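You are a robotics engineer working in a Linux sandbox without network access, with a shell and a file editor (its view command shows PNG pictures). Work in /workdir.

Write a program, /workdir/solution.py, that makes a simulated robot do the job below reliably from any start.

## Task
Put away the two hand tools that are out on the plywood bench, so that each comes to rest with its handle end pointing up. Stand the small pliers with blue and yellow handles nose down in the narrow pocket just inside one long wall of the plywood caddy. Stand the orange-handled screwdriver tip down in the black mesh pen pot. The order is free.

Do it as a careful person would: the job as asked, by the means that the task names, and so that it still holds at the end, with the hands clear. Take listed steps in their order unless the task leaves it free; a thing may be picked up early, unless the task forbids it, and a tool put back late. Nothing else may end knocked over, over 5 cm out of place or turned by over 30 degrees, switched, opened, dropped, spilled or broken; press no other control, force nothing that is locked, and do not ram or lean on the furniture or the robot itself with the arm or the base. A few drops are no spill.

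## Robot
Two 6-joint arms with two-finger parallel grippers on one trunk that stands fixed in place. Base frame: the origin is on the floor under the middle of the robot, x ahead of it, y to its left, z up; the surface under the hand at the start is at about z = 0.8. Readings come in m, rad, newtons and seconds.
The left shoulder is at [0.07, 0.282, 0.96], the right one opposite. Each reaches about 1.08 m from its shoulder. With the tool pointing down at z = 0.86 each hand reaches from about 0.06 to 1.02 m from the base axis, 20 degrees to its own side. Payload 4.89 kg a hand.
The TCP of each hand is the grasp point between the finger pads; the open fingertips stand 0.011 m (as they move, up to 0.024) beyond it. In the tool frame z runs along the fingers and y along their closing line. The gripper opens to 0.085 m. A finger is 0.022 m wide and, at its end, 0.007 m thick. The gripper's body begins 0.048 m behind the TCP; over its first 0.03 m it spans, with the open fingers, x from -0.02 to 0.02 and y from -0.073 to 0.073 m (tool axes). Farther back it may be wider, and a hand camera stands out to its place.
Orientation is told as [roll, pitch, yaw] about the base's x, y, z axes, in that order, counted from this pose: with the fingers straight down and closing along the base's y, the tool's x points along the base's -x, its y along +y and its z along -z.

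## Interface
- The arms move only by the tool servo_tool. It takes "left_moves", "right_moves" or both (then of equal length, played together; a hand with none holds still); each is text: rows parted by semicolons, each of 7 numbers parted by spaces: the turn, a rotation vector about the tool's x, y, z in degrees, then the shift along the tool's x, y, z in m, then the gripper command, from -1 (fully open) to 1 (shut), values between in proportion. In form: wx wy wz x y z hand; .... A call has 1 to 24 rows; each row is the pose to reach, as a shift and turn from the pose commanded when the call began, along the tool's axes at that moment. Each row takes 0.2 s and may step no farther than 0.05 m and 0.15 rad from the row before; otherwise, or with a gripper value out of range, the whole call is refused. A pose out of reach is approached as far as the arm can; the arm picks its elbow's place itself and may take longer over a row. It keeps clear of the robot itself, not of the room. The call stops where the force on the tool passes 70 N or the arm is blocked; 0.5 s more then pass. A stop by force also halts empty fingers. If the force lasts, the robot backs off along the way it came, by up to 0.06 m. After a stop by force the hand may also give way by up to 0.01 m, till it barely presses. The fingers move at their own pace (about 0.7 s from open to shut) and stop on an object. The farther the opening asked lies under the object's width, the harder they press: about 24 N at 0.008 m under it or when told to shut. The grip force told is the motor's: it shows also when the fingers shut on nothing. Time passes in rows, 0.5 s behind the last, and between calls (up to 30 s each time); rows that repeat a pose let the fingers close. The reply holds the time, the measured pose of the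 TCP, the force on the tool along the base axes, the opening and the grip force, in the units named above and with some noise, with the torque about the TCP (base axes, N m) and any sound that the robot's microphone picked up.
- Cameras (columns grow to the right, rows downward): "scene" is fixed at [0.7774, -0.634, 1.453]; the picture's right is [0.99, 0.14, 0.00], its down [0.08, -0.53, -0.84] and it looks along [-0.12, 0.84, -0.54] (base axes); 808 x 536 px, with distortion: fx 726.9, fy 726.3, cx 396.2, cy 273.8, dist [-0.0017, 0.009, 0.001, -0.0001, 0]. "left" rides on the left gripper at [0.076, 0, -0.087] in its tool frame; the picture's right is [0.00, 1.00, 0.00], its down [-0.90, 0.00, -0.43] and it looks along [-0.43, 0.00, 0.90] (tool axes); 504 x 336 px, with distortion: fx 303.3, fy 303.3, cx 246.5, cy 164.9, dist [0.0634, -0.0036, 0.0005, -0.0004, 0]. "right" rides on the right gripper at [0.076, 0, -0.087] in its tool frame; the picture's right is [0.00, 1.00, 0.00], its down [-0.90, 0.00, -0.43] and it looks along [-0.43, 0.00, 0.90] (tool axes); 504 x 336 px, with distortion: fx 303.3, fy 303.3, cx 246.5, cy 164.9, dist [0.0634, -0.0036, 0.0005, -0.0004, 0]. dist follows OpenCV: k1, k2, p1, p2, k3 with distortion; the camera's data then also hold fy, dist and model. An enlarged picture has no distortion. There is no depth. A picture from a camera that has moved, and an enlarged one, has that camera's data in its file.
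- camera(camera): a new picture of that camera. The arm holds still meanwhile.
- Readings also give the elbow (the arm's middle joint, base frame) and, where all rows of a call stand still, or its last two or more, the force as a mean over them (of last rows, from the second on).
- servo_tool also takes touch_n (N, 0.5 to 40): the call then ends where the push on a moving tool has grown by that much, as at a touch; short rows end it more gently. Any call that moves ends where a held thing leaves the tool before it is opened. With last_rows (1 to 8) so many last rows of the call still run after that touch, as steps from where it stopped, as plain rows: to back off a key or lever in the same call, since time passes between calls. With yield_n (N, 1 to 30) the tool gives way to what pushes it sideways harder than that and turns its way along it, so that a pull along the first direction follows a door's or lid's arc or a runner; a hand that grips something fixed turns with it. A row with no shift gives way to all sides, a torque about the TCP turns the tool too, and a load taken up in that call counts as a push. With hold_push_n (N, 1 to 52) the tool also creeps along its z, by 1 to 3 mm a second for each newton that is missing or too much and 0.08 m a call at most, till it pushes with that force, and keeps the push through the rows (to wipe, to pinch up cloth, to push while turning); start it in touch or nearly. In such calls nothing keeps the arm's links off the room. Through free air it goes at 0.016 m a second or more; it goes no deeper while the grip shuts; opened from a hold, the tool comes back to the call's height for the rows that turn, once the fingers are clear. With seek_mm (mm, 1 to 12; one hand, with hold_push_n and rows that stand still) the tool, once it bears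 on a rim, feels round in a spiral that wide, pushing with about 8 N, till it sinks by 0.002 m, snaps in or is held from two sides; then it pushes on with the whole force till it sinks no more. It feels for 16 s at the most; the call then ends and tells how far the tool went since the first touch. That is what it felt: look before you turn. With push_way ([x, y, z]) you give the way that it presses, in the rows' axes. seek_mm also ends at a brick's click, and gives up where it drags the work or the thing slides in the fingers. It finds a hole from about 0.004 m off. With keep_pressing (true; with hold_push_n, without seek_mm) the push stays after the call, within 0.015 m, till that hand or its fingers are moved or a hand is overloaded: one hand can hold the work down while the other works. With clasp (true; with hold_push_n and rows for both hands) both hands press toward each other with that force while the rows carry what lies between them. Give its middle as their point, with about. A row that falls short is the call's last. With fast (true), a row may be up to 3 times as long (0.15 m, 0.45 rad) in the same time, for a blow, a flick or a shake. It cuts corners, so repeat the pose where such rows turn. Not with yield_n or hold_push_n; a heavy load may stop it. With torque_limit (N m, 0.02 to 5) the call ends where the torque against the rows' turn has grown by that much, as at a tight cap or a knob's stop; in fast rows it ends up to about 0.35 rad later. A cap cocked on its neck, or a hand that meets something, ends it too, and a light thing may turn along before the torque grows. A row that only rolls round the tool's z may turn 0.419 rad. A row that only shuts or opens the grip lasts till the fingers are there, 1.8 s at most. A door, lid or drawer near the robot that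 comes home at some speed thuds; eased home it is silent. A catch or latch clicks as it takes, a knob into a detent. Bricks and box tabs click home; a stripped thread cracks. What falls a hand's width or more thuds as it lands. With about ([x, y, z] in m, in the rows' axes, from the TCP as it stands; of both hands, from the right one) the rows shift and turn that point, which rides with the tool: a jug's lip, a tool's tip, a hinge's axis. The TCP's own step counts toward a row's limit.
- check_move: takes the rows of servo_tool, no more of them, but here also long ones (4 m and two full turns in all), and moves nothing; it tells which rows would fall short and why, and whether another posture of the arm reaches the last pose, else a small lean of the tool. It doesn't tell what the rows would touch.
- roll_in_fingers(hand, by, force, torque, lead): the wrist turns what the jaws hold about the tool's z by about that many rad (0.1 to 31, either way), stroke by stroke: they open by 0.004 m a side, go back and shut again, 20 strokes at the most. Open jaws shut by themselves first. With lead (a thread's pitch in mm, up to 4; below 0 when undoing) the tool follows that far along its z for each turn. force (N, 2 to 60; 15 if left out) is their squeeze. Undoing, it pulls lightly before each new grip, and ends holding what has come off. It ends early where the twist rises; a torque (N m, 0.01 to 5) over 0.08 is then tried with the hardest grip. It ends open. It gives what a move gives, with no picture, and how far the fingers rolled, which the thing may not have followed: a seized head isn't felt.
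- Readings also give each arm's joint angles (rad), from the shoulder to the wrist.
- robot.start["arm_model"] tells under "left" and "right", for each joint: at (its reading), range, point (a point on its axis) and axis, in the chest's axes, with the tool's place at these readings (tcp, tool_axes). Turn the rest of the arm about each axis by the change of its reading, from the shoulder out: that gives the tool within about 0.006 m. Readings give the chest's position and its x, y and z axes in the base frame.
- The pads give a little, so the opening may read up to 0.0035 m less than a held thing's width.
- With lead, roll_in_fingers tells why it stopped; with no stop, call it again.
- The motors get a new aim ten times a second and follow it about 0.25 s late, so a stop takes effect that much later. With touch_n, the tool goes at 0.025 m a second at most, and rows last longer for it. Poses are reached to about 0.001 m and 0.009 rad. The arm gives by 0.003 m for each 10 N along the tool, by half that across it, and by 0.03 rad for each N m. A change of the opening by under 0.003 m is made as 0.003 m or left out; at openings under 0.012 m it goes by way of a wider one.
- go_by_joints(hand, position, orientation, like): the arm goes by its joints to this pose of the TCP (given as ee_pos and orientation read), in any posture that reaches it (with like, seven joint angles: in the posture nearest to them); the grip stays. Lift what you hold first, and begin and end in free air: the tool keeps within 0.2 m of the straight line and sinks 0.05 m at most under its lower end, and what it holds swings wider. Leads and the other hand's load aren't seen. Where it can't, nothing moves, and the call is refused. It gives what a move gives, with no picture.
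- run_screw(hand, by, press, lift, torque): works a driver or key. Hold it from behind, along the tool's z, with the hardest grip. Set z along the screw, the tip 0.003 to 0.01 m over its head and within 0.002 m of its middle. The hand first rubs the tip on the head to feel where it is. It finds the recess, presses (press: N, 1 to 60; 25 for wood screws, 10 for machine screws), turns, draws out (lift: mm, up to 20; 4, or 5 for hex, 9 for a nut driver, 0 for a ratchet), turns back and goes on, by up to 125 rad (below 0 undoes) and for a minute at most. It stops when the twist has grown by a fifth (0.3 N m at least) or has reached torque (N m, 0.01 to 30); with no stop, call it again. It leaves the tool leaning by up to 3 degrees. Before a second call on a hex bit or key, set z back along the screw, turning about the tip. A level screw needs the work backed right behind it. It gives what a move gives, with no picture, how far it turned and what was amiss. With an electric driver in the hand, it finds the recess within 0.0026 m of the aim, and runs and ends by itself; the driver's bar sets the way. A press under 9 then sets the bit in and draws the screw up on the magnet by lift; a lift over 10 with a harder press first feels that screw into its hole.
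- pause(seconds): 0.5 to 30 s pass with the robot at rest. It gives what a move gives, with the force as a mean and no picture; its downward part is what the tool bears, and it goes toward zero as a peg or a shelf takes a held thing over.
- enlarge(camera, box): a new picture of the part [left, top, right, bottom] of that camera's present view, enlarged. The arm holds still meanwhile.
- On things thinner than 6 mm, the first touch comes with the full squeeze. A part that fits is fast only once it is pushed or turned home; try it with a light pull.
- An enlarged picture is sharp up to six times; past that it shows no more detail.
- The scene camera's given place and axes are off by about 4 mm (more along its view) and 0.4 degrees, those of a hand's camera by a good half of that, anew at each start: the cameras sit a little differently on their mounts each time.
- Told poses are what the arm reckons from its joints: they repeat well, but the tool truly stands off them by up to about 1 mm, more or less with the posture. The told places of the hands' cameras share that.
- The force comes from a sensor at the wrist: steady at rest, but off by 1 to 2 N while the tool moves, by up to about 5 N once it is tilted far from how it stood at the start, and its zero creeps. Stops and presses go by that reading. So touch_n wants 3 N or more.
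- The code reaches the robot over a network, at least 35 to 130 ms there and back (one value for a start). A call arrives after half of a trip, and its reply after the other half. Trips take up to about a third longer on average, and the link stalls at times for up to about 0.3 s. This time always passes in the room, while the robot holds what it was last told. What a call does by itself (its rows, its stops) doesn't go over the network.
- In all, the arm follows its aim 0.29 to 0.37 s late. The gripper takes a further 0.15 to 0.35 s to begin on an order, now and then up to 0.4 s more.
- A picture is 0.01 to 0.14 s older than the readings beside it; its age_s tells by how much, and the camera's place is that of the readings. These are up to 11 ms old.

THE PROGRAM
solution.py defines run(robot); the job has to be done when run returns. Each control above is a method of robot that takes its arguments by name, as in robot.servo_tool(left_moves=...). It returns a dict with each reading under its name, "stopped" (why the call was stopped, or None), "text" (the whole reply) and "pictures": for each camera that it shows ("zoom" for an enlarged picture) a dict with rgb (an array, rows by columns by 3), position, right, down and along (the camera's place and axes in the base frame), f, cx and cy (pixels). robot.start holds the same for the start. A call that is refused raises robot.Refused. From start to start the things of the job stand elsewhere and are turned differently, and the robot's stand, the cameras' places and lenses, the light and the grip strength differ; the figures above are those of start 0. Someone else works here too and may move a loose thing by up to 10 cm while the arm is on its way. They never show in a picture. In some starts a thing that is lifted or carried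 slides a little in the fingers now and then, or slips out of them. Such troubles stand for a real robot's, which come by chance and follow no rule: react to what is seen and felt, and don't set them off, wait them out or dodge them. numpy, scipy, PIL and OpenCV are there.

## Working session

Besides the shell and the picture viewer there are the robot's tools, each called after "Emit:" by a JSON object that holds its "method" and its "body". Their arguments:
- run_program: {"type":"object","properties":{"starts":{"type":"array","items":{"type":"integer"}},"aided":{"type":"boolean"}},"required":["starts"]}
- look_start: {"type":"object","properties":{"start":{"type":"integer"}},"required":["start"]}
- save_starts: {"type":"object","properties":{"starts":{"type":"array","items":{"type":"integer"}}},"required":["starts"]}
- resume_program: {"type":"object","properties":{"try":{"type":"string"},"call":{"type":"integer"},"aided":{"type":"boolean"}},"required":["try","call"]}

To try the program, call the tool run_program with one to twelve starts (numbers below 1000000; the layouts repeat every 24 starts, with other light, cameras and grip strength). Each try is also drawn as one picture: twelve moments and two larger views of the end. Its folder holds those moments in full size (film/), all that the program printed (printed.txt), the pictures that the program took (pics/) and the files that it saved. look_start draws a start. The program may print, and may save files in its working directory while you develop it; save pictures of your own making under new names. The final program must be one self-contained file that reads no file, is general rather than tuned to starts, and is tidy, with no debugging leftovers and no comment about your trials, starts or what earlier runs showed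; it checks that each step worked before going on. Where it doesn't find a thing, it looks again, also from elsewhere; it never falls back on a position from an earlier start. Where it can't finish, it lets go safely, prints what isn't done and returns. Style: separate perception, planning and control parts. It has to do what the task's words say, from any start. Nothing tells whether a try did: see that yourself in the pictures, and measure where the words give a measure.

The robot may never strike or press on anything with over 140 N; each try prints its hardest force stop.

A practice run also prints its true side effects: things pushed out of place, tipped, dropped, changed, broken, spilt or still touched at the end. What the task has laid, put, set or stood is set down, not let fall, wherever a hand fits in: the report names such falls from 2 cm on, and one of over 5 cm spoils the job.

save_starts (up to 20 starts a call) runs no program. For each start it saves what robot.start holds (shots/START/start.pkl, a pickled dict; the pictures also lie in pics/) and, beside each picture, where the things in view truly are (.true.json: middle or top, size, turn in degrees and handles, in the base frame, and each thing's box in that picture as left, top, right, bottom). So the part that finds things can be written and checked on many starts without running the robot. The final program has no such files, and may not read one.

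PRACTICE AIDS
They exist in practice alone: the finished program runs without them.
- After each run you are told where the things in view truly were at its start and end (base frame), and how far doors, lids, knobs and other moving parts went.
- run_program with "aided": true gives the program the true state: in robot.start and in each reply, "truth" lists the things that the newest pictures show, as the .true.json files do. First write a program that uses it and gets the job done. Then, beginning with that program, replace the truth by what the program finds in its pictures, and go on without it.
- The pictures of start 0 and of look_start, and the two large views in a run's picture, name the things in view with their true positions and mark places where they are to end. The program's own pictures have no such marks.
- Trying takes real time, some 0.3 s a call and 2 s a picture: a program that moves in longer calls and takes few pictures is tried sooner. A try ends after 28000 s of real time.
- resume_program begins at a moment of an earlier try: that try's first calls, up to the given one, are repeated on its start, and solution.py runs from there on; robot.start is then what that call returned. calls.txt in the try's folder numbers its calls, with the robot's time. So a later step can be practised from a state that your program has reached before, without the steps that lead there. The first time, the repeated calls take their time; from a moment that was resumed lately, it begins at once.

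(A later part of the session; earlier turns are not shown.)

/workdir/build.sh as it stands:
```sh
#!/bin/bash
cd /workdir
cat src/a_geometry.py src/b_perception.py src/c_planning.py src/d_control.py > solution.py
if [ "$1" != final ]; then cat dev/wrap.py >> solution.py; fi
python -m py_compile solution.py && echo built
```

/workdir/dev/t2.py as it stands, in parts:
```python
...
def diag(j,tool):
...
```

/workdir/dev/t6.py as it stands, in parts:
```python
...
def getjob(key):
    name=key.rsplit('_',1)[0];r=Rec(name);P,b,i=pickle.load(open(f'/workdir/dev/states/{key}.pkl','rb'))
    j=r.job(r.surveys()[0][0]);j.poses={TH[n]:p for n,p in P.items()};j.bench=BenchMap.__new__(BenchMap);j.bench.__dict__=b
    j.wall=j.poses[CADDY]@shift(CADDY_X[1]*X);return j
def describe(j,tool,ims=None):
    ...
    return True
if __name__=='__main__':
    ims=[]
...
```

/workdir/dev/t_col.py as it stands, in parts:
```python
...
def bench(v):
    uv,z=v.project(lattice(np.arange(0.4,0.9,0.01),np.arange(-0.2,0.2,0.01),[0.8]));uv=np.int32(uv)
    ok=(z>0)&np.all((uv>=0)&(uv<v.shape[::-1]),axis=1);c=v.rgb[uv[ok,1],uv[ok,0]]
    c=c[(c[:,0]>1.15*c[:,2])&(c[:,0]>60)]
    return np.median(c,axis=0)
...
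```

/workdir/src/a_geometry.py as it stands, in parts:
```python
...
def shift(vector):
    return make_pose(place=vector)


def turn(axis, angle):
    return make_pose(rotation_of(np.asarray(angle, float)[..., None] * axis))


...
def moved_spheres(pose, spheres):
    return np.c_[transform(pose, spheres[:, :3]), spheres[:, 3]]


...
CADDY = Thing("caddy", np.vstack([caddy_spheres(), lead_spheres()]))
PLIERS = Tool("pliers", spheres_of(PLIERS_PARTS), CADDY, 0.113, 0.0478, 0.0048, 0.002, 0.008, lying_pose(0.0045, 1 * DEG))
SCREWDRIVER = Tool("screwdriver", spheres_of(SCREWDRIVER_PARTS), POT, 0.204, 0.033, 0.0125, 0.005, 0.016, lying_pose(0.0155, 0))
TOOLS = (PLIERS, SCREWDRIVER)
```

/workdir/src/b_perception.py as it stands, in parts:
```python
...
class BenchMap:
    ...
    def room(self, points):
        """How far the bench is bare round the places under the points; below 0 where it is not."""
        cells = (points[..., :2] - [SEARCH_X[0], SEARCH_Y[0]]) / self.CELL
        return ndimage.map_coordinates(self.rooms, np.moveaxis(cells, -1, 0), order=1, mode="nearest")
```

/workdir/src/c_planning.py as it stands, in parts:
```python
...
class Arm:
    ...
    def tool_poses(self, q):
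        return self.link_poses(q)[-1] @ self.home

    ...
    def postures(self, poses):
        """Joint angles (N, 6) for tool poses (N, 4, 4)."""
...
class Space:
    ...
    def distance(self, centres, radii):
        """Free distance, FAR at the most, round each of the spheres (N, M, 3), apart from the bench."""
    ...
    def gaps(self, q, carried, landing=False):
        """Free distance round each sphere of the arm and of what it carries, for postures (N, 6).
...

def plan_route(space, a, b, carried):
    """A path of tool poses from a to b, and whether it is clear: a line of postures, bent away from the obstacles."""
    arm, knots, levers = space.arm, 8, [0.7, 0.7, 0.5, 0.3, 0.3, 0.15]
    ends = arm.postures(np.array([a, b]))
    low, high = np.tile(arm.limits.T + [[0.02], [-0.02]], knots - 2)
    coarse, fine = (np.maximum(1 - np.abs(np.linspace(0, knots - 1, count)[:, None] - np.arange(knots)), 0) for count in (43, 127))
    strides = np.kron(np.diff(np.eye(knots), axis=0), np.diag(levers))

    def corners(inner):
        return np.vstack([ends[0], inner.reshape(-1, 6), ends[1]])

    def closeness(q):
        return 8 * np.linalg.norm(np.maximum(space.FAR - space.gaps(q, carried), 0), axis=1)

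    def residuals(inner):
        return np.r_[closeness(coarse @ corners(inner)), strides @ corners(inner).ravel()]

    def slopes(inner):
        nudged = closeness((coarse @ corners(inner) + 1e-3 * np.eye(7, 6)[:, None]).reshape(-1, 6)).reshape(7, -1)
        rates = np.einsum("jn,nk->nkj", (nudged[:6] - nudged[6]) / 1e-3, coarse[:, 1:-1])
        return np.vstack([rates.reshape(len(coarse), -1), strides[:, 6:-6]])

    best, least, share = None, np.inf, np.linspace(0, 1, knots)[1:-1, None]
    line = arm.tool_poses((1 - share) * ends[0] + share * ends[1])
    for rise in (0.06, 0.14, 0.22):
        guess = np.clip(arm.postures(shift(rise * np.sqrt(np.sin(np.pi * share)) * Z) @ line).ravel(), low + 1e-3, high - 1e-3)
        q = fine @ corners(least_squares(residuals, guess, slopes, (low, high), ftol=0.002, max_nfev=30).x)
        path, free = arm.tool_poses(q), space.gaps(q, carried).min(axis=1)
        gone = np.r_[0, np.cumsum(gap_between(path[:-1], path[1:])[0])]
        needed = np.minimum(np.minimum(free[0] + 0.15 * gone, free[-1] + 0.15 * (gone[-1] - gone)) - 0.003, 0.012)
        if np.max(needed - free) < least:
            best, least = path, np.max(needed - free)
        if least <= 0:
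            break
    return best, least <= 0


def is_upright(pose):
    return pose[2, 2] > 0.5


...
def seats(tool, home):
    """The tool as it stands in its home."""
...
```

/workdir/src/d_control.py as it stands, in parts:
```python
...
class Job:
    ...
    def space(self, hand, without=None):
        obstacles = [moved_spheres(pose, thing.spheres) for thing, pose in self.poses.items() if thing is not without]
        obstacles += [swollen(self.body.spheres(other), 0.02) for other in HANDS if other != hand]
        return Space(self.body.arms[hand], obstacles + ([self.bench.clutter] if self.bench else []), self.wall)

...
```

View /workdir/dev/m1.png

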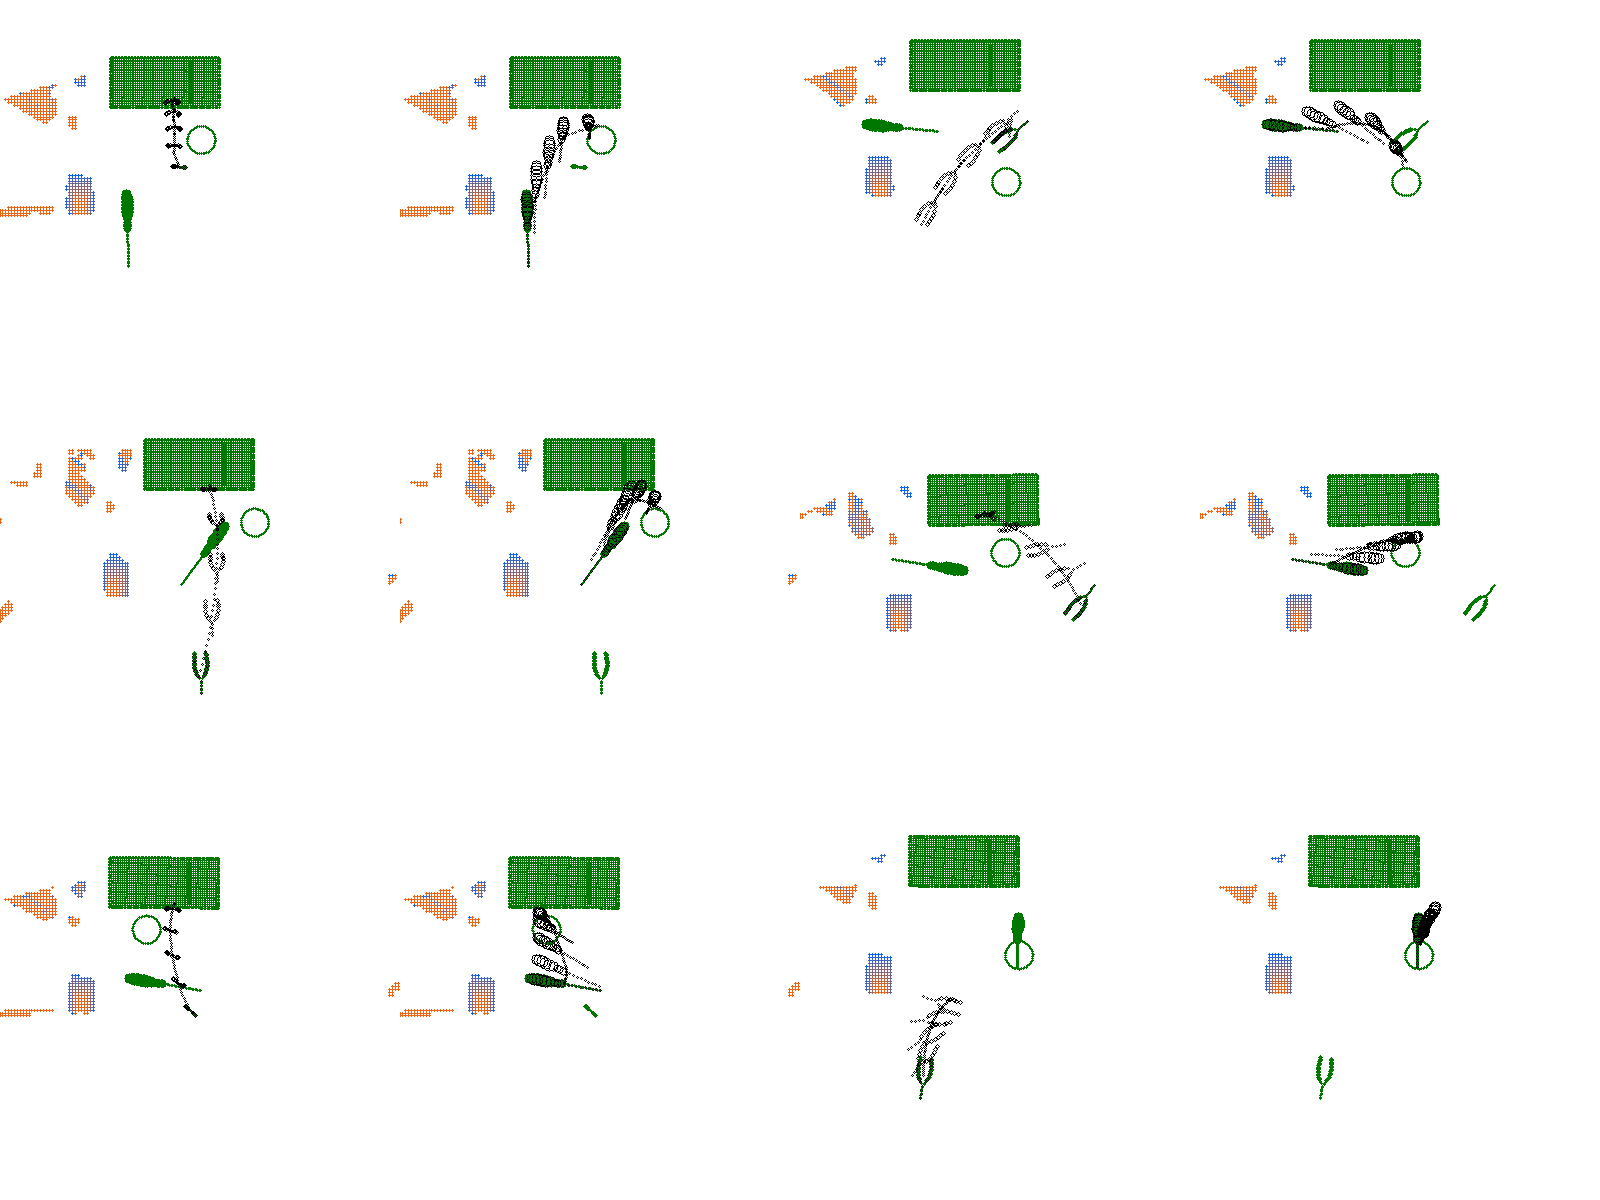

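```bash
cd /workdir && python - <<'E'
p='src/c_planning.py';s=open(p).read()
i=s.index("def plan_route(");j=s.index("def is_upright")
s=s[:i]+'''def plan_route(space, a, b, carried):
    """A path of tool poses from a to b, and whether it is clear: a line of postures, bent away from the obstacles."""
    arm, knots, levers = space.arm, 8, [0.7, 0.7, 0.5, 0.3, 0.3, 0.15]
    ends = arm.postures(np.array([a, b]))
    first_gaps, last_gaps = space.gaps(ends, carried)
    low, high = np.tile(arm.limits.T + [[0.02], [-0.02]], knots - 2)
    coarse, fine = (np.maximum(1 - np.abs(np.linspace(0, knots - 1, count)[:, None] - np.arange(knots)), 0) for count in (43, 127))
    strides = np.kron(np.diff(np.eye(knots), axis=0), np.diag(levers))

    def corners(inner):
        return np.vstack([ends[0], inner.reshape(-1, 6), ends[1]])

    def shortfall(q, wanted, growth):
        """What the gaps along paths (..., N, 6) lack. Near the ends they need only grow from what they are there."""
        t = np.linspace(0, 1, q.shape[-2])[:, None]
        wanted = np.minimum(np.minimum(first_gaps + growth * t, last_gaps + growth * (1 - t)), wanted)
        return np.maximum(wanted - space.gaps(q.reshape(-1, 6), carried).reshape(q.shape[:-1] + (-1,)), 0)

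    def closeness(q):
        return 8 * np.linalg.norm(shortfall(q, space.FAR, 0.1), axis=-1)

    def residuals(inner):
        return np.r_[closeness(coarse @ corners(inner)), strides @ corners(inner).ravel()]

    def slopes(inner):
        nudged = closeness(coarse @ corners(inner) + 1e-3 * np.eye(7, 6)[:, None])
        rates = np.einsum("jn,nk->nkj", (nudged[:6] - nudged[6]) / 1e-3, coarse[:, 1:-1])
        return np.vstack([rates.reshape(len(coarse), -1), strides[:, 6:-6]])

    best, least, share = None, np.inf, np.linspace(0, 1, knots)[1:-1, None]
    line = arm.tool_poses((1 - share) * ends[0] + share * ends[1])
    for rise in (0.06, 0.14, 0.22):
        guess = np.clip(arm.postures(shift(rise * np.sqrt(np.sin(np.pi * share)) * Z) @ line).ravel(), low + 1e-3, high - 1e-3)
        q = fine @ corners(least_squares(residuals, guess, slopes, (low, high), ftol=0.002, max_nfev=30).x)
        lack = shortfall(q, 0.017, 0.05).max()
        if lack < least:
            best, least = arm.tool_poses(q), lack
        if least < 0.003:
            break
    return best, least < 0.003


'''+s[j:]
open(p,'w').write(s)
E
./build.sh; python dev/t6.py $(ls dev/states | sed 's/.pkl//')
cat > dev/t7.py <<'E'
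src=open('/workdir/dev/t6.py').read();exec(src[:src.index("if __name__")])
rng=np.random.default_rng(int(sys.argv[1]));keys=sorted(k[:-4] for k in os.listdir('/workdir/dev/states'))
for n in range(int(sys.argv[2])):
    key=keys[rng.integers(len(keys))];j=getjob(key);tool=TOOLS[rng.integers(2)]
    if tool is SCREWDRIVER: j.poses[PLIERS]=seats(PLIERS,j.poses[CADDY]).poses[0]
    up=tool is PLIERS and rng.random()<0.3
    while True:
        P=shift([rng.uniform(0.35,1.0),rng.uniform(-0.3,0.35),0.8])@turn(Z,rng.uniform(0,7))@(np.eye(4) if up else tool.lying)
        S=moved_spheres(P,tool.spheres)
        if j.bench.room(S[:,:3]).min()>0.0 and j.space('left',tool).distance(S[None,:,:3],S[:,3]).min()>0.003: break
    j.poses[tool]=P;print(key[4:],'up' if up else 'ly',P[:2,3].round(2),round(np.degrees(np.arctan2(P[1,2],P[0,2]))),end='');describe(j,tool)
E
(python dev/t7.py 1 30 > /tmp/a.txt & python dev/t7.py 2 30 > /tmp/b.txt; wait); cat /tmp/a.txt /tmp/b.txt | cut -c1-200
```

```text
built
009_start24_0
   pliers direct left  slant  42 top 1 z 0.103 op 0.073 cost 2.6 free 30 (0.8s) carry n=0 gap 13 q6 -2.95->-2.89 q3 0.91 zmax 0.96 len 0.20/0.18 (0.2s) back True (0.1s)
   screwd direct left  slant  65 top 1 z 0.161 op 0.058 cost 1.6 free 29 (1.7s) carry n=16 gap 26 q6 -3.02->-2.71 q3 0.86 zmax 1.03 len 0.44/0.39 (0.2s) back True (0.1s)
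009_start25_-1
   pliers spare  right slant  90 top 1 z 0.090 op 0.073 cost 2.4 free 14 (0.9s) carry n=4 gap 19 q6 1.22->1.23 q3 0.79 zmax 0.89 len 0.41/0.34 (0.2s) back True (0.1s)
   screwd direct left  slant  85 top 1 z 0.141 op 0.058 cost 3.4 free 10 (1.0s) carry n=16 gap 16 q6 -1.72->-2.86 q3 1.33 zmax 1.05 len 0.42/0.35 (0.1s) back True (0.1s)
009_start29_-1
   pliers direct left  slant  60 top 1 z 0.101 op 0.073 cost 1.4 free 25 (0.7s) carry n=0 gap 13 q6 -2.73->-2.87 q3 0.55 zmax 0.96 len 0.54/0.52 (0.1s) back True (0.1s)
   screwd direct right slant  95 top 1 z 0.154 op 0.058 cost 3.1 free 22 (0.9s) carry n=13 gap 26 q6 -2.20->-3.03 q3 0.94 zmax 1.03 len 0.33/0.27 (0.1s) back True (0.1s)
009_start39_-1
   pliers direct left  slant  55 top 1 z 0.103 op 0.073 cost 2.3 free 26 (0.7s) carry n=0 gap 13 q6 0.08->-2.86 q3 1.16 zmax 1.00 len 0.42/0.34 (0.1s) back True (0.1s)
   screwd direct left  slant  65 top 1 z 0.146 op 0.058 cost 1.7 free 13 (1.8s) carry n=11 gap 17 q6 1.74->2.77 q3 1.17 zmax 1.03 len 0.33/0.30 (0.1s) back True (0.1s)
009_start43_0
   pliers direct right slant  46 top 1 z 0.103 op 0.073 cost 3.3 free 27 (0.9s) carry n=0 gap 13 q6 -1.77->-2.86 q3 0.30 zmax 0.96 len 0.31/0.30 (0.1s) back True (0.1s)
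   screwd direct left  slant  65 top 1 z 0.161 op 0.058 cost 1.1 free 28 (1.8s) carry n=17 gap 26 q6 -1.72->-2.68 q3 1.01 zmax 1.03 len 0.29/0.26 (0.1s) back True (0.1s)
009_start45_-1
   pliers spare  right slant  60 top 1 z 0.101 op 0.073 cost 0.8 free 25 (1.2s) carry n=10 gap 29 q6 -2.42->-0.54 q3 1.46 zmax 0.85 len 0.24/0.23 (0.1s) back True (0.1s)
   screwd direct right slant  65 top 1 z 0.160 op 0.058 cost 0.9 free 30 (8.6s) carry n=14 gap 0 q6 -2.84->-2.75 q3 1.17 zmax 1.04 len 0.13/0.09 (0.1s) back True (0.1s)
start29_-1 ly [ 0.55 -0.02] -28   screwd direct right slant  65 top 1 z 0.161 op 0.058 cost 1.0 free 29 (1.6s) carry n=13 gap 26 q6 -2.52->-2.69 q3 0.93 zmax 1.03 len 0.41/0.36 (0.1s) back True (0.1s)
start25_-1 ly [0.56 0.21] 122   pliers direct left  slant  60 top 1 z 0.101 op 0.073 cost 2.0 free 25 (0.7s) carry n=0 gap 13 q6 -1.28->-2.93 q3 0.87 zmax 0.96 len 0.56/0.54 (0.1s) back True (0.1s)
start24_0 up [ 0.84 -0.12] 0   pliers direct left  slant  42 top 1 z 0.103 op 0.073 cost 2.3 free 30 (0.6s) carry n=0 gap 13 q6 -2.44->-2.89 q3 0.91 zmax 1.00 len 0.30/0.23 (0.3s) back True (0.1s)
start24_0 ly [0.39 0.12] -18   screwd direct right slant  65 top 1 z 0.161 op 0.058 cost 0.9 free 29 (1.8s) carry n=14 gap 26 q6 -2.39->-2.72 q3 0.88 zmax 1.03 len 0.49/0.46 (0.1s) back True (0.1s)
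start25_-1 ly [0.47 0.22] 77   screwd direct left  slant  65 top 1 z 0.161 op 0.058 cost 1.0 free 29 (1.6s) carry n=15 gap 26 q6 -2.25->-2.83 q3 1.33 zmax 1.04 len 0.55/0.48 (0.2s) back True (0.1s)
start29_-1 ly [ 0.53 -0.3 ] -101   pliers direct right slant  60 top 1 z 0.101 op 0.073 cost 2.3 free 25 (0.5s) carry n=0 gap 13 q6 -1.94->-3.04 q3 0.67 zmax 1.01 len 0.76/0.61 (0.2s) back True (0.1s)
start25_-1 ly [ 0.89 -0.12] 86   screwd direct left  slant  65 top 1 z 0.161 op 0.058 cost 1.2 free 29 (1.0s) carry n=16 gap 26 q6 -1.46->-2.64 q3 1.26 zmax 1.05 len 0.27/0.21 (0.1s) back True (0.1s)
start43_0 ly [0.66 0.28] 170   screwd direct left  slant  65 top 1 z 0.161 op 0.058 cost 1.7 free 29 (2.0s) carry n=17 gap 15 q6 -0.28->-2.68 q3 1.01 zmax 1.03 len 0.46/0.43 (0.1s) back True (0.1s)
start39_-1 ly [0.37 0.14] 9   screwd direct right slant  65 top 1 z 0.161 op 0.058 cost 1.0 free 29 (2.1s) carry n=14 gap 26 q6 -2.68->-2.72 q3 1.06 zmax 1.03 len 0.51/0.47 (0.1s) back True (0.1s)
start45_-1 ly [0.93 0.13] 98   screwd direct left  slant  75 top 1 z 0.143 op 0.058 cost 1.8 free 18 (1.1s) carry n=16 gap 26 q6 -1.48->-2.74 q3 0.98 zmax 1.05 len 0.38/0.33 (0.2s) back True (0.1s)
start43_0 ly [ 0.89 -0.19] 150   screwd direct left  slant  65 top 1 z 0.161 op 0.058 cost 1.6 free 29 (1.5s) carry n=17 gap 26 q6 -0.01->-2.68 q3 1.01 zmax 1.05 len 0.42/0.38 (0.1s) back True (0.1s)
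start43_0 ly [ 0.47 -0.04] 2   pliers direct left  slant  55 top 1 z 0.103 op 0.073 cost 3.1 free 23 (0.7s) carry n=0 gap 13 q6 -2.73->-2.91 q3 1.09 zmax 0.96 len 0.49/0.46 (0.1s) back True (0.1s)
start39_-1 ly [0.57 0.05] 79   pliers spare  right slant  85 top 1 z 0.092 op 0.073 cost 1.5 free 17 (1.3s) carry n=21 gap 29 q6 2.42->1.90 q3 1.10 zmax 0.85 len 0.14/0.13 (0.1s) back True (0.1s)
start43_0 ly [ 0.51 -0.13] 29   screwd direct left  slant  65 top 1 z 0.161 op 0.058 cost 1.0 free 29 (2.0s) carry n=17 gap 26 q6 -2.29->-2.68 q3 1.01 zmax 1.03 len 0.48/0.45 (0.1s) back True (0.1s)
start45_-1 ly [0.62 0.13] -177   pliers direct left  slant  60 top 1 z 0.101 op 0.073 cost 2.4 free 25 (0.7s) carry n=0 gap 13 q6 0.41->-2.94 q3 0.83 zmax 0.96 len 0.49/0.48 (0.1s) back True (0.1s)
start25_-1 ly [0.55 0.07] 30   screwd direct left  slant  65 top 1 z 0.161 op 0.058 cost 1.0 free 29 (1.6s) carry n=15 gap 26 q6 -2.56->-2.83 q3 1.33 zmax 1.04 len 0.33/0.27 (0.1s) back True (0.1s)
start45_-1 ly [0.86 0.19] -121   screwd direct left  slant  75 top 1 z 0.143 op 0.058 cost 1.9 free 18 (1.4s) carry n=10 gap 26 q6 1.39->2.71 q3 1.15 zmax 1.03 len 0.35/0.26 (0.2s) back True (0.1s)
start29_-1 ly [0.8  0.03] 31   screwd direct left  slant  95 top 0 z 0.139 op 0.058 cost 6.6 free 26 (0.8s) carry n=12 gap 22 q6 0.77->-0.03 q3 0.41 zmax 1.03 len 0.39/0.31 (0.3s) back True (0.2s)
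start24_0 up [0.44 0.03] 0   pliers direct left  slant  42 top 1 z 0.103 op 0.073 cost 2.9 free 30 (1.4s) carry n=0 gap 13 q6 -0.13->-2.89 q3 0.91 zmax 1.00 len 0.60/0.53 (0.1s) back True (0.1s)
start45_-1 ly [0.6  0.33] -109   pliers direct left  slant  60 top 1 z 0.101 op 0.073 cost 3.1 free 25 (0.7s) carry n=0 gap 13 q6 1.54->-2.94 q3 0.83 zmax 0.96 len 0.51/0.50 (0.1s) back True (0.1s)
start43_0 ly [ 0.69 -0.1 ] 159   screwd direct left  slant  65 top 1 z 0.161 op 0.058 cost 1.7 free 29 (2.1s) carry n=17 gap 26 q6 0.21->-2.68 q3 1.01 zmax 1.04 len 0.50/0.44 (0.1s) back True (0.1s)
start43_0 ly [0.48 0.34] -56   screwd direct left  slant  65 top 1 z 0.161 op 0.058 cost 1.1 free 29 (2.2s) carry n=12 gap 13 q6 2.48->2.78 q3 1.17 zmax 1.04 len 0.47/0.45 (0.1s) back True (0.1s)
start43_0 ly [ 0.6  -0.05] -158   pliers direct right slant  55 top 1 z 0.103 op 0.073 cost 3.8 free 23 (0.7s) carry n=0 gap 13 q6 0.01->-2.91 q3 0.56 zmax 0.98 len 0.49/0.47 (0.1s) back True (0.1s)
start24_0 ly [ 0.98 -0.11] -60   pliers NONE
start45_-1 up [ 0.94 -0.29] 0   pliers spare  right slant  50 top 1 z 0.102 op 0.073 cost 1.6 free 26 (1.2s) carry n=16 gap 27 q6 -2.09->-0.43 q3 1.92 zmax 1.01 len 0.65/0.56 (0.2s) back True (0.1s)
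start29_-1 ly [0.52 0.25] -117   screwd direct right slant  65 top 1 z 0.161 op 0.058 cost 1.5 free 29 (2.0s) carry n=13 gap 26 q6 -0.40->-2.69 q3 0.93 zmax 1.04 len 0.65/0.60 (0.1s) back True (0.1s)
start25_-1 ly [0.74 0.26] -66   screwd direct left  slant  65 top 1 z 0.146 op 0.058 cost 1.4 free 29 (2.0s) carry n=11 gap 26 q6 2.34->2.80 q3 1.45 zmax 1.04 len 0.34/0.28 (0.1s) back True (0.1s)
start24_0 ly [0.54 0.21] 101   screwd direct left  slant  65 top 1 z 0.161 op 0.058 cost 1.3 free 29 (1.6s) carry n=16 gap 26 q6 -1.83->-2.71 q3 0.86 zmax 1.04 len 0.61/0.52 (0.2s) back True (0.2s)
start39_-1 ly [0.7 0.2] -148   pliers direct right slant  55 top 1 z 0.103 op 0.073 cost 2.6 free 23 (0.7s) carry n=0 gap 13 q6 0.07->-2.95 q3 1.01 zmax 0.96 len 0.35/0.33 (0.1s) back True (0.1s)
start45_-1 ly [0.45 0.03] 58   screwd direct left  slant  65 top 1 z 0.161 op 0.058 cost 1.0 free 29 (1.9s) carry n=15 gap 26 q6 -2.12->-2.83 q3 0.98 zmax 1.03 len 0.49/0.43 (0.1s) back True (0.1s)
start45_-1 up [ 0.88 -0.24] 0   pliers spare  right slant  50 top 1 z 0.102 op 0.073 cost 1.7 free 30 (1.2s) carry n=4 gap 28 q6 2.07->0.08 q3 1.75 zmax 1.00 len 0.56/0.45 (0.1s) back True (0.1s)
start43_0 ly [ 0.47 -0.26] 110   screwd direct left  slant  65 top 1 z 0.161 op 0.058 cost 1.4 free 29 (2.0s) carry n=17 gap 26 q6 -0.49->-2.68 q3 1.01 zmax 1.04 len 0.67/0.62 (0.1s) back True (0.1s)
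start25_-1 ly [0.98 0.14] 157   screwd direct left  slant  65 top 1 z 0.161 op 0.058 cost 1.5 free 28 (1.2s) carry n=16 gap 23 q6 -0.31->-2.64 q3 1.26 zmax 1.05 len 0.33/0.28 (0.1s) back True (0.1s)
start24_0 ly [0.56 0.3 ] -171   pliers direct left  slant  60 top 1 z 0.101 op 0.073 cost 2.9 free 25 (0.6s) carry n=0 gap 13 q6 0.19->-2.92 q3 1.10 zmax 0.96 len 0.54/0.54 (0.1s) back True (0.1s)
start39_-1 ly [ 0.42 -0.23] 81   screwd direct right slant  65 top 1 z 0.161 op 0.058 cost 0.9 free 29 (1.9s) carry n=19 gap 26 q6 2.39->2.74 q3 1.20 zmax 1.03 len 0.52/0.48 (0.1s) back True (0.0s)
start29_-1 ly [0.61 0.04] -122   screwd direct right slant  65 top 1 z 0.161 op 0.058 cost 1.4 free 29 (1.8s) carry n=13 gap 26 q6 -0.74->-2.69 q3 0.93 zmax 1.03 len 0.46/0.44 (0.1s) back True (0.0s)
start29_-1 ly [0.63 0.28] -114   screwd direct right slant  65 top 1 z 0.161 op 0.058 cost 1.4 free 29 (2.1s) carry n=13 gap 26 q6 -0.54->-2.69 q3 0.93 zmax 1.04 len 0.59/0.53 (0.2s) back True (0.1s)
start24_0 ly [0.67 0.15] 136   screwd direct right slant  65 top 1 z 0.161 op 0.058 cost 1.1 free 23 (2.1s) carry n=19 gap 26 q6 1.68->2.75 q3 1.03 zmax 1.04 len 0.42/0.39 (0.2s) back True (0.1s)
start43_0 ly [0.73 0.2 ] 163   screwd direct left  slant  65 top 1 z 0.161 op 0.058 cost 1.5 free 29 (1.9s) carry n=17 gap 26 q6 -0.24->-2.68 q3 1.01 zmax 1.03 len 0.37/0.35 (0.1s) back True (0.1s)
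start29_-1 up [0.47 0.09] 0   pliers direct left  slant  54 top 1 z 0.101 op 0.073 cost 4.0 free 30 (1.0s) carry n=0 gap 13 q6 0.61->-2.85 q3 0.42 zmax 0.96 len 0.58/0.56 (0.1s) back True (0.2s)
start24_0 ly [0.8  0.06] 17   pliers NONE
start43_0 ly [ 0.86 -0.29] 119   pliers direct left  slant  55 top 1 z 0.103 op 0.073 cost 3.5 free 23 (0.6s) carry n=0 gap 13 q6 -0.51->-2.91 q3 1.09 zmax 1.02 len 0.47/0.35 (0.1s) back True (0.1s)
start29_-1 ly [ 0.64 -0.09] 20   pliers direct left  slant  70 top 1 z 0.097 op 0.073 cost 2.6 free 24 (0.4s) carry n=0 gap 13 q6 -2.43->-2.92 q3 0.55 zmax 0.97 len 0.38/0.34 (0.2s) back True (0.1s)
start43_0 ly [ 0.49 -0.01] 121   pliers direct left  slant  55 top 1 z 0.103 op 0.073 cost 3.5 free 23 (0.7s) carry n=0 gap 13 q6 -0.64->-2.91 q3 1.09 zmax 0.96 len 0.54/0.53 (0.1s) back True (0.1s)
start25_-1 ly [ 0.85 -0.26] 74   screwd direct right slant  85 top 1 z 0.141 op 0.058 cost 2.8 free 26 (0.8s) carry n=20 gap 26 q6 2.06->2.80 q3 1.55 zmax 1.05 len 0.38/0.27 (0.1s) back True (0.1s)
start24_0 ly [ 0.6  -0.01] -37   pliers direct right slant  60 top 1 z 0.101 op 0.073 cost 1.9 free 25 (0.7s) carry n=0 gap 13 q6 -2.36->-2.96 q3 0.61 zmax 0.99 len 0.39/0.35 (0.2s) back True (0.1s)
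start45_-1 ly [0.71 0.22] 163   screwd direct right slant  65 top 1 z 0.161 op 0.058 cost 1.3 free 28 (2.0s) carry n=19 gap 26 q6 1.16->2.70 q3 1.28 zmax 1.04 len 0.43/0.40 (0.2s) back True (0.1s)
start43_0 ly [ 0.79 -0.17] 103   screwd direct left  slant  65 top 1 z 0.161 op 0.058 cost 1.3 free 29 (2.2s) carry n=17 gap 26 q6 -1.01->-2.68 q3 1.01 zmax 1.04 len 0.36/0.33 (0.1s) back True (0.1s)
start25_-1 ly [0.6  0.07] 25   pliers direct left  slant  60 top 1 z 0.101 op 0.073 cost 1.7 free 25 (0.7s) carry n=0 gap 13 q6 -2.60->-2.93 q3 0.87 zmax 0.96 len 0.39/0.37 (0.2s) back True (0.1s)
start45_-1 ly [0.69 0.14] -162   screwd direct left  slant  65 top 1 z 0.161 op 0.058 cost 1.4 free 29 (2.1s) carry n=11 gap 26 q6 0.77->2.81 q3 1.08 zmax 1.03 len 0.38/0.37 (0.1s) back True (0.1s)
start39_-1 ly [ 0.83 -0.27] -79   screwd direct right slant  65 top 1 z 0.161 op 0.058 cost 1.1 free 29 (1.3s) carry n=14 gap 26 q6 -2.09->-2.72 q3 1.06 zmax 1.05 len 0.45/0.39 (0.1s) back True (0.1s)
start39_-1 ly [ 0.93 -0.14] -172   pliers direct left  slant  55 top 1 z 0.103 op 0.073 cost 2.5 free 23 (0.6s) carry n=0 gap 13 q6 0.64->-2.86 q3 1.16 zmax 1.01 len 0.35/0.21 (0.1s) back True (0.1s)
start39_-1 up [ 0.66 -0.18] 0   pliers direct right slant  42 top 1 z 0.103 op 0.073 cost 2.6 free 30 (0.8s) carry n=0 gap 13 q6 -2.18->-2.88 q3 0.83 zmax 1.00 len 0.37/0.33 (0.1s) back True (0.1s)
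start39_-1 ly [0.53 0.33] 138   screwd direct left  slant  75 top 1 z 0.158 op 0.058 cost 2.1 free 28 (1.6s) carry n=16 gap 22 q6 -1.35->-2.78 q3 1.04 zmax 1.03 len 0.73/0.61 (0.1s) back True (0.1s)
start24_0 ly [ 0.83 -0.13] 5   screwd spare  right slant 105 top 1 z 0.137 op 0.058 cost 5.7 free 2 (1.2s) carry n=4 gap 19 q6 -3.04->-0.53 q3 0.81 zmax 0.95 len 0.39/0.29 (0.4s) back True (0.1s)
start24_0 ly [0.63 0.09] 37   screwd direct left  slant  65 top 1 z 0.161 op 0.058 cost 0.9 free 29 (1.6s) carry n=16 gap 26 q6 -2.50->-2.71 q3 0.86 zmax 1.04 len 0.35/0.30 (0.2s) back True (0.1s)
start45_-1 ly [ 0.99 -0.14] -120   screwd direct right slant  65 top 1 z 0.161 op 0.058 cost 1.3 free 29 (1.3s) carry n=14 gap 26 q6 -1.12->-2.75 q3 1.18 zmax 1.04 len 0.29/0.26 (0.2s) back True (0.1s
start39_-1 up [ 0.39 -0.19] 0   pliers direct left  slant  42 top 1 z 0.103 op 0.073 cost 2.3 free 30 (0.9s) carry n=0 gap 13 q6 -2.90->-2.83 q3 1.01 zmax 1.00 len 0.61/0.57 (0.2s) back True (0.1s)
start43_0 up [0.51 0.04] 0   pliers direct left  slant  42 top 1 z 0.103 op 0.073 cost 2.4 free 30 (1.0s) carry n=0 gap 13 q6 -2.82->-2.90 q3 0.92 zmax 0.96 len 0.47/0.46 (0.1s) back True (0.1s)
start45_-1 ly [ 0.96 -0.07] -101   screwd direct right slant  65 top 1 z 0.161 op 0.058 cost 1.2 free 29 (1.3s) carry n=14 gap 26 q6 -1.41->-2.75 q3 1.18 zmax 1.05 len 0.28/0.22 (0.2s) back True (0.1s
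```

Emit:
{"method": "run_program", "body": {"starts": [24,25,28,29,35,39,43,45], "aided": true}}

```text
start 24: the program ran to its end; ended at 173 s after 85 calls; force stops 0; side effects: none; picture: runs/010_start24/film.png
truly, at the start (base frame, m): small pliers middle [0.79, 0.05, 0.856], turned -95.0 degrees; front pocket of the caddy top [0.967, 0.068, 0.804], turned -90.0 degrees; cross screwdriver middle [0.616, 0.2, 0.815], turned -178.0 degrees; pen pot middle [0.866, -0.002, 0.849], turned -77.0 degrees; laptop lid middle [0.604, -0.286, 0.813], turned to -0.0 degrees (shut 0.0, open 125.0); laptop middle [0.604, -0.286, 0.805], turned -90.0 degrees; sponge middle [0.71, 0.33, 0.816]; pliers handle middle [0.792, 0.072, 0.872], turned to 0.0 degrees (shut 0.0, open 28.0)
truly, at the end (base frame, m): small pliers middle [0.967, 0.062, 0.861], turned -89.0 degrees; front pocket of the caddy top [0.967, 0.068, 0.804], turned -90.0 degrees; cross screwdriver middle [0.9, 0.016, 0.905], turned -160.0 degrees; pen pot middle [0.874, 0.001, 0.849], turned -75.0 degrees; laptop lid middle [0.604, -0.286, 0.813], turned to -0.0 degrees (shut 0.0, open 125.0); laptop middle [0.604, -0.286, 0.805], turned -90.0 degrees
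truly, parts that move: laptop lid turns from 0 (shut) to 125 (open) degrees: -0 at the start, -0 to -0 on the way, -0 at the end; pliers handle turns from 0 (shut) to 28 (open) degrees: 0 at the start, 0 to 0 on the way, 0 at the end
Done: the pliers in the caddy.
Done: the screwdriver in the pen pot.

start 25: the program ran to its end; ended at 354 s after 151 calls; force stops 0; side effects: none; picture: runs/010_start25/film.png
truly, at the start (base frame, m): small pliers middle [0.853, -0.092, 0.856], turned -11.0 degrees; front pocket of the caddy top [1.017, 0.068, 0.804], turned -90.0 degrees; cross screwdriver middle [0.904, 0.272, 0.815], turned -93.0 degrees; pen pot middle [0.752, -0.015, 0.849], turned 33.0 degrees; laptop lid middle [0.654, -0.286, 0.813], turned to -0.0 degrees (shut 0.0, open 125.0); laptop middle [0.654, -0.286, 0.805], turned -90.0 degrees; pliers handle middle [0.831, -0.088, 0.872], turned to 0.0 degrees (shut 0.0, open 28.0); sponge middle [0.76, 0.33, 0.816]
truly, at the end (base frame, m): small pliers middle [1.017, 0.078, 0.859], turned 90.0 degrees; front pocket of the caddy top [1.017, 0.067, 0.804], turned -90.0 degrees; cross screwdriver middle [0.805, -0.001, 0.904], turned -177.0 degrees; pen pot middle [0.768, -0.011, 0.849], turned 38.0 degrees
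truly, parts that move: laptop lid turns from 0 (shut) to 125 (open) degrees: -0 at the start, -0 to -0 on the way, -0 at the end; pliers handle turns from 0 (shut) to 28 (open) degrees: 0 at the start, 0 to 0 on the way, 0 at the end
the left hand's move ended early: stopped in row 11 (left hand): the held thing left the tool; the commanded pose is now the measured one
the left hand's move ended early: stopped in row 5 (left hand): the held thing left the tool; the commanded pose is now the measured one
Done: the pliers in the caddy.
Done: the screwdriver in the pen pot.

start 28: the program ran to its end; ended at 228 s after 106 calls; force stops 0; side effects: none; picture: runs/010_start28/film.png
truly, at the start (base frame, m): small pliers middle [0.457, 0.075, 0.856], turned 153.0 degrees; front pocket of the caddy top [0.917, 0.018, 0.804], turned -90.0 degrees; cross screwdriver middle [0.823, 0.035, 0.815], turned 81.0 degrees; pen pot middle [0.728, -0.112, 0.849], turned 100.0 degrees; pliers handle middle [0.477, 0.065, 0.872], turned to 0.0 degrees (shut 0.0, open 28.0); sponge middle [0.66, 0.28, 0.816]; full white filament spool middle [0.92, 0.37, 1.273], turned -90.0 degrees
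truly, at the end (base frame, m): small pliers middle [0.915, 0.009, 0.861], turned -90.0 degrees; front pocket of the caddy top [0.917, 0.015, 0.804], turned -90.0 degrees; cross screwdriver middle [0.845, -0.142, 0.906], turned -150.0 degrees; pen pot middle [0.818, -0.157, 0.849], turned 95.0 degrees; laptop lid middle [0.554, -0.336, 0.813], turned to -0.0 degrees (shut 0.0, open 125.0); laptop middle [0.554, -0.336, 0.805], turned -90.0 degrees
truly, parts that move: pliers handle turns from 0 (shut) to 28 (open) degrees: 0 at the start, 0 to 0 on the way, 0 at the end; laptop lid turns from 0 (shut) to 125 (open) degrees: -0 at the start, -0 to -0 on the way, -0 at the end
the pen pot is not in sight
Done: the pliers in the caddy.
Done: the screwdriver in the pen pot.

start 29: the program ran to its end; ended at 219 s after 105 calls; force stops 0; side effects: none; picture: runs/010_start29/film.png
truly, at the start (base frame, m): small pliers middle [0.679, -0.187, 0.856], turned -57.0 degrees; front pocket of the caddy top [1.017, -0.032, 0.804], turned -90.0 degrees; cross screwdriver middle [0.826, -0.01, 0.815], turned 145.0 degrees; pen pot middle [0.914, -0.151, 0.849], turned -73.0 degrees; laptop lid middle [0.654, -0.387, 0.813], turned to -0.0 degrees (shut 0.0, open 125.0); laptop middle [0.654, -0.387, 0.805], turned -90.0 degrees; pliers handle middle [0.667, -0.168, 0.872], turned to 0.0 degrees (shut 0.0, open 28.0)
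truly, at the end (base frame, m): small pliers middle [1.018, -0.038, 0.861], turned -90.0 degrees; front pocket of the caddy top [1.017, -0.032, 0.804], turned -90.0 degrees; cross screwdriver middle [0.955, -0.161, 0.906], turned -170.0 degrees; pen pot middle [0.924, -0.154, 0.849], turned -69.0 degrees
truly, parts that move: laptop lid turns from 0 (shut) to 125 (open) degrees: -0 at the start, -0 to -0 on the way, -0 at the end; pliers handle turns from 0 (shut) to 28 (open) degrees: 0 at the start, 0 to 0 on the way, 0 at the end
the right hand's move ended early: stopped in row 6 (right hand): the held thing left the tool; the commanded pose is now the measured one
Done: the pliers in the caddy.
Done: the screwdriver in the pen pot.

start 35: the program ran to its end; ended at 156 s after 73 calls; force stops 0; side effects: none; picture: runs/010_start35/film.png
truly, at the start (base frame, m): small pliers middle [0.604, -0.15, 0.856], turned -150.0 degrees; front pocket of the caddy top [0.967, 0.018, 0.804], turned -90.0 degrees; cross screwdriver middle [0.823, 0.102, 0.815], turned 163.0 degrees; pen pot middle [0.626, -0.003, 0.849], turned -96.0 degrees; pliers handle middle [0.624, -0.138, 0.872], turned to 0.0 degrees (shut 0.0, open 28.0); laptop lid middle [0.604, -0.337, 0.813], turned to -0.0 degrees (shut 0.0, open 125.0); laptop middle [0.604, -0.337, 0.805], turned -90.0 degrees; sponge middle [0.71, 0.28, 0.816]; full white filament spool middle [0.97, 0.37, 1.273], turned -90.0 degrees
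truly, at the end (base frame, m): small pliers middle [0.967, 0.012, 0.861], turned -90.0 degrees; front pocket of the caddy top [0.967, 0.018, 0.804], turned -90.0 degrees; cross screwdriver middle [0.663, -0.012, 0.905], turned 166.0 degrees; pen pot middle [0.633, -0.004, 0.849], turned -101.0 degrees; laptop lid middle [0.604, -0.337, 0.813], turned to -0.0 degrees (shut 0.0, open 125.0); laptop middle [0.604, -0.337, 0.805], turned -90.0 degrees
truly, parts that move: pliers handle turns from 0 (shut) to 28 (open) degrees: 0 at the start, 0 to 0 on the way, 0 at the end; laptop lid turns from 0 (shut) to 125 (open) degrees: -0 at the start, -0 to -0 on the way, -0 at the end
Done: the pliers in the caddy.
Done: the screwdriver in the pen pot.

start 39: the program ran to its end; ended at 298 s after 139 calls; force stops 0; side effects: none; picture: runs/010_start39/film.png
truly, at the start (base frame, m): small pliers middle [0.374, 0.041, 0.856], turned 35.0 degrees; front pocket of the caddy top [0.917, 0.018, 0.804], turned -90.0 degrees; cross screwdriver middle [0.796, 0.201, 0.815], turned 80.0 degrees; pen pot middle [0.829, -0.01, 0.849], turned 7.0 degrees; pliers handle middle [0.356, 0.028, 0.872], turned to 0.0 degrees (shut 0.0, open 28.0); sponge middle [0.66, 0.28, 0.816]; full white filament spool middle [0.92, 0.37, 1.273], turned -90.0 degrees; laptop lid middle [0.554, -0.336, 0.813], turned to -0.0 degrees (shut 0.0, open 125.0); laptop middle [0.554, -0.336, 0.805], turned -90.0 degrees
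truly, at the end (base frame, m): small pliers middle [0.918, 0.029, 0.859], turned 90.0 degrees; front pocket of the caddy top [0.917, 0.018, 0.804], turned -90.0 degrees; cross screwdriver middle [0.854, -0.044, 0.904], turned 139.0 degrees; pen pot middle [0.833, -0.015, 0.849], turned 9.0 degrees; laptop lid middle [0.554, -0.336, 0.813], turned to -0.0 degrees (shut 0.0, open 125.0); laptop middle [0.554, -0.336, 0.805], turned -90.0 degrees
truly, parts that move: pliers handle turns from 0 (shut) to 28 (open) degrees: 0 at the start, 0 to 1.4 on the way, 0 at the end; laptop lid turns from 0 (shut) to 125 (open) degrees: -0 at the start, -0 to -0 on the way, -0 at the end
the left hand's move ended early: stopped in row 15 (left hand): the held thing left the tool; the commanded pose is now the measured one
the screwdriver is not where it was seen before
the right hand's move ended early: stopped in row 6 (right hand): the held thing left the tool; the commanded pose is now the measured one
Done: the pliers in the caddy.
Done: the screwdriver in the pen pot.

start 43: the program ran to its end; ended at 158 s after 71 calls; force stops 0; side effects: none; picture: runs/010_start43/film.png
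truly, at the start (base frame, m): small pliers middle [0.676, 0.033, 0.856], turned 45.0 degrees; front pocket of the caddy top [0.967, 0.068, 0.804], turned -90.0 degrees; cross screwdriver middle [0.744, 0.1, 0.815], turned -98.0 degrees; pen pot middle [0.894, 0.15, 0.849], turned -95.0 degrees; laptop lid middle [0.604, -0.287, 0.813], turned to -0.0 degrees (shut 0.0, open 125.0); pliers handle middle [0.661, 0.017, 0.872], turned to 0.0 degrees (shut 0.0, open 28.0); laptop middle [0.604, -0.287, 0.805], turned -90.0 degrees
truly, at the end (base frame, m): small pliers middle [0.967, 0.079, 0.859], turned 90.0 degrees; front pocket of the caddy top [0.967, 0.068, 0.804], turned -90.0 degrees; cross screwdriver middle [0.928, 0.164, 0.905], turned -153.0 degrees; pen pot middle [0.899, 0.153, 0.849], turned -98.0 degrees; laptop lid middle [0.604, -0.287, 0.813], turned to -0.0 degrees (shut 0.0, open 125.0); laptop middle [0.604, -0.287, 0.805], turned -90.0 degrees
truly, parts that move: laptop lid turns from 0 (shut) to 125 (open) degrees: -0 at the start, -0 to -0 on the way, -0 at the end; pliers handle turns from 0 (shut) to 28 (open) degrees: 0 at the start, 0 to 0 on the way, 0 at the end
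Done: the pliers in the caddy.
Done: the screwdriver in the pen pot.

start 45: the program ran to its end; ended at 310 s after 136 calls; force stops 0; side effects: none; picture: runs/010_start45/film.png
truly, at the start (base frame, m): small pliers middle [0.618, 0.075, 0.856], turned -128.0 degrees; front pocket of the caddy top [1.017, 0.068, 0.804], turned -90.0 degrees; cross screwdriver middle [0.896, 0.191, 0.815], turned -45.0 degrees; pen pot middle [0.819, -0.052, 0.849], turned -15.0 degrees; pliers handle middle [0.631, 0.093, 0.872], turned to 0.0 degrees (shut 0.0, open 28.0); laptop lid middle [0.654, -0.287, 0.813], turned to -0.0 degrees (shut 0.0, open 125.0); laptop middle [0.654, -0.287, 0.805], turned -90.0 degrees; sponge middle [0.76, 0.33, 0.816]
truly, at the end (base frame, m): small pliers middle [1.017, 0.062, 0.861], turned -90.0 degrees; front pocket of the caddy top [1.017, 0.068, 0.804], turned -90.0 degrees; cross screwdriver middle [0.86, -0.042, 0.905], turned -170.0 degrees; pen pot middle [0.829, -0.049, 0.849], turned -15.0 degrees
truly, parts that move: pliers handle turns from 0 (shut) to 28 (open) degrees: 0 at the start, 0 to 9.5 on the way, 0 at the end; laptop lid turns from 0 (shut) to 125 (open) degrees: -0 at the start, -0 to -0 on the way, -0 at the end
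the left hand's move ended early: stopped in row 5 (left hand): the held thing left the tool; the commanded pose is now the measured one
the fingers did not close on the handle of the pliers
the left hand's move ended early: stopped in row 6 (left hand): the held thing left the tool; the commanded pose is now the measured one
Done: the pliers in the caddy.
Done: the screwdriver in the pen pot.
```

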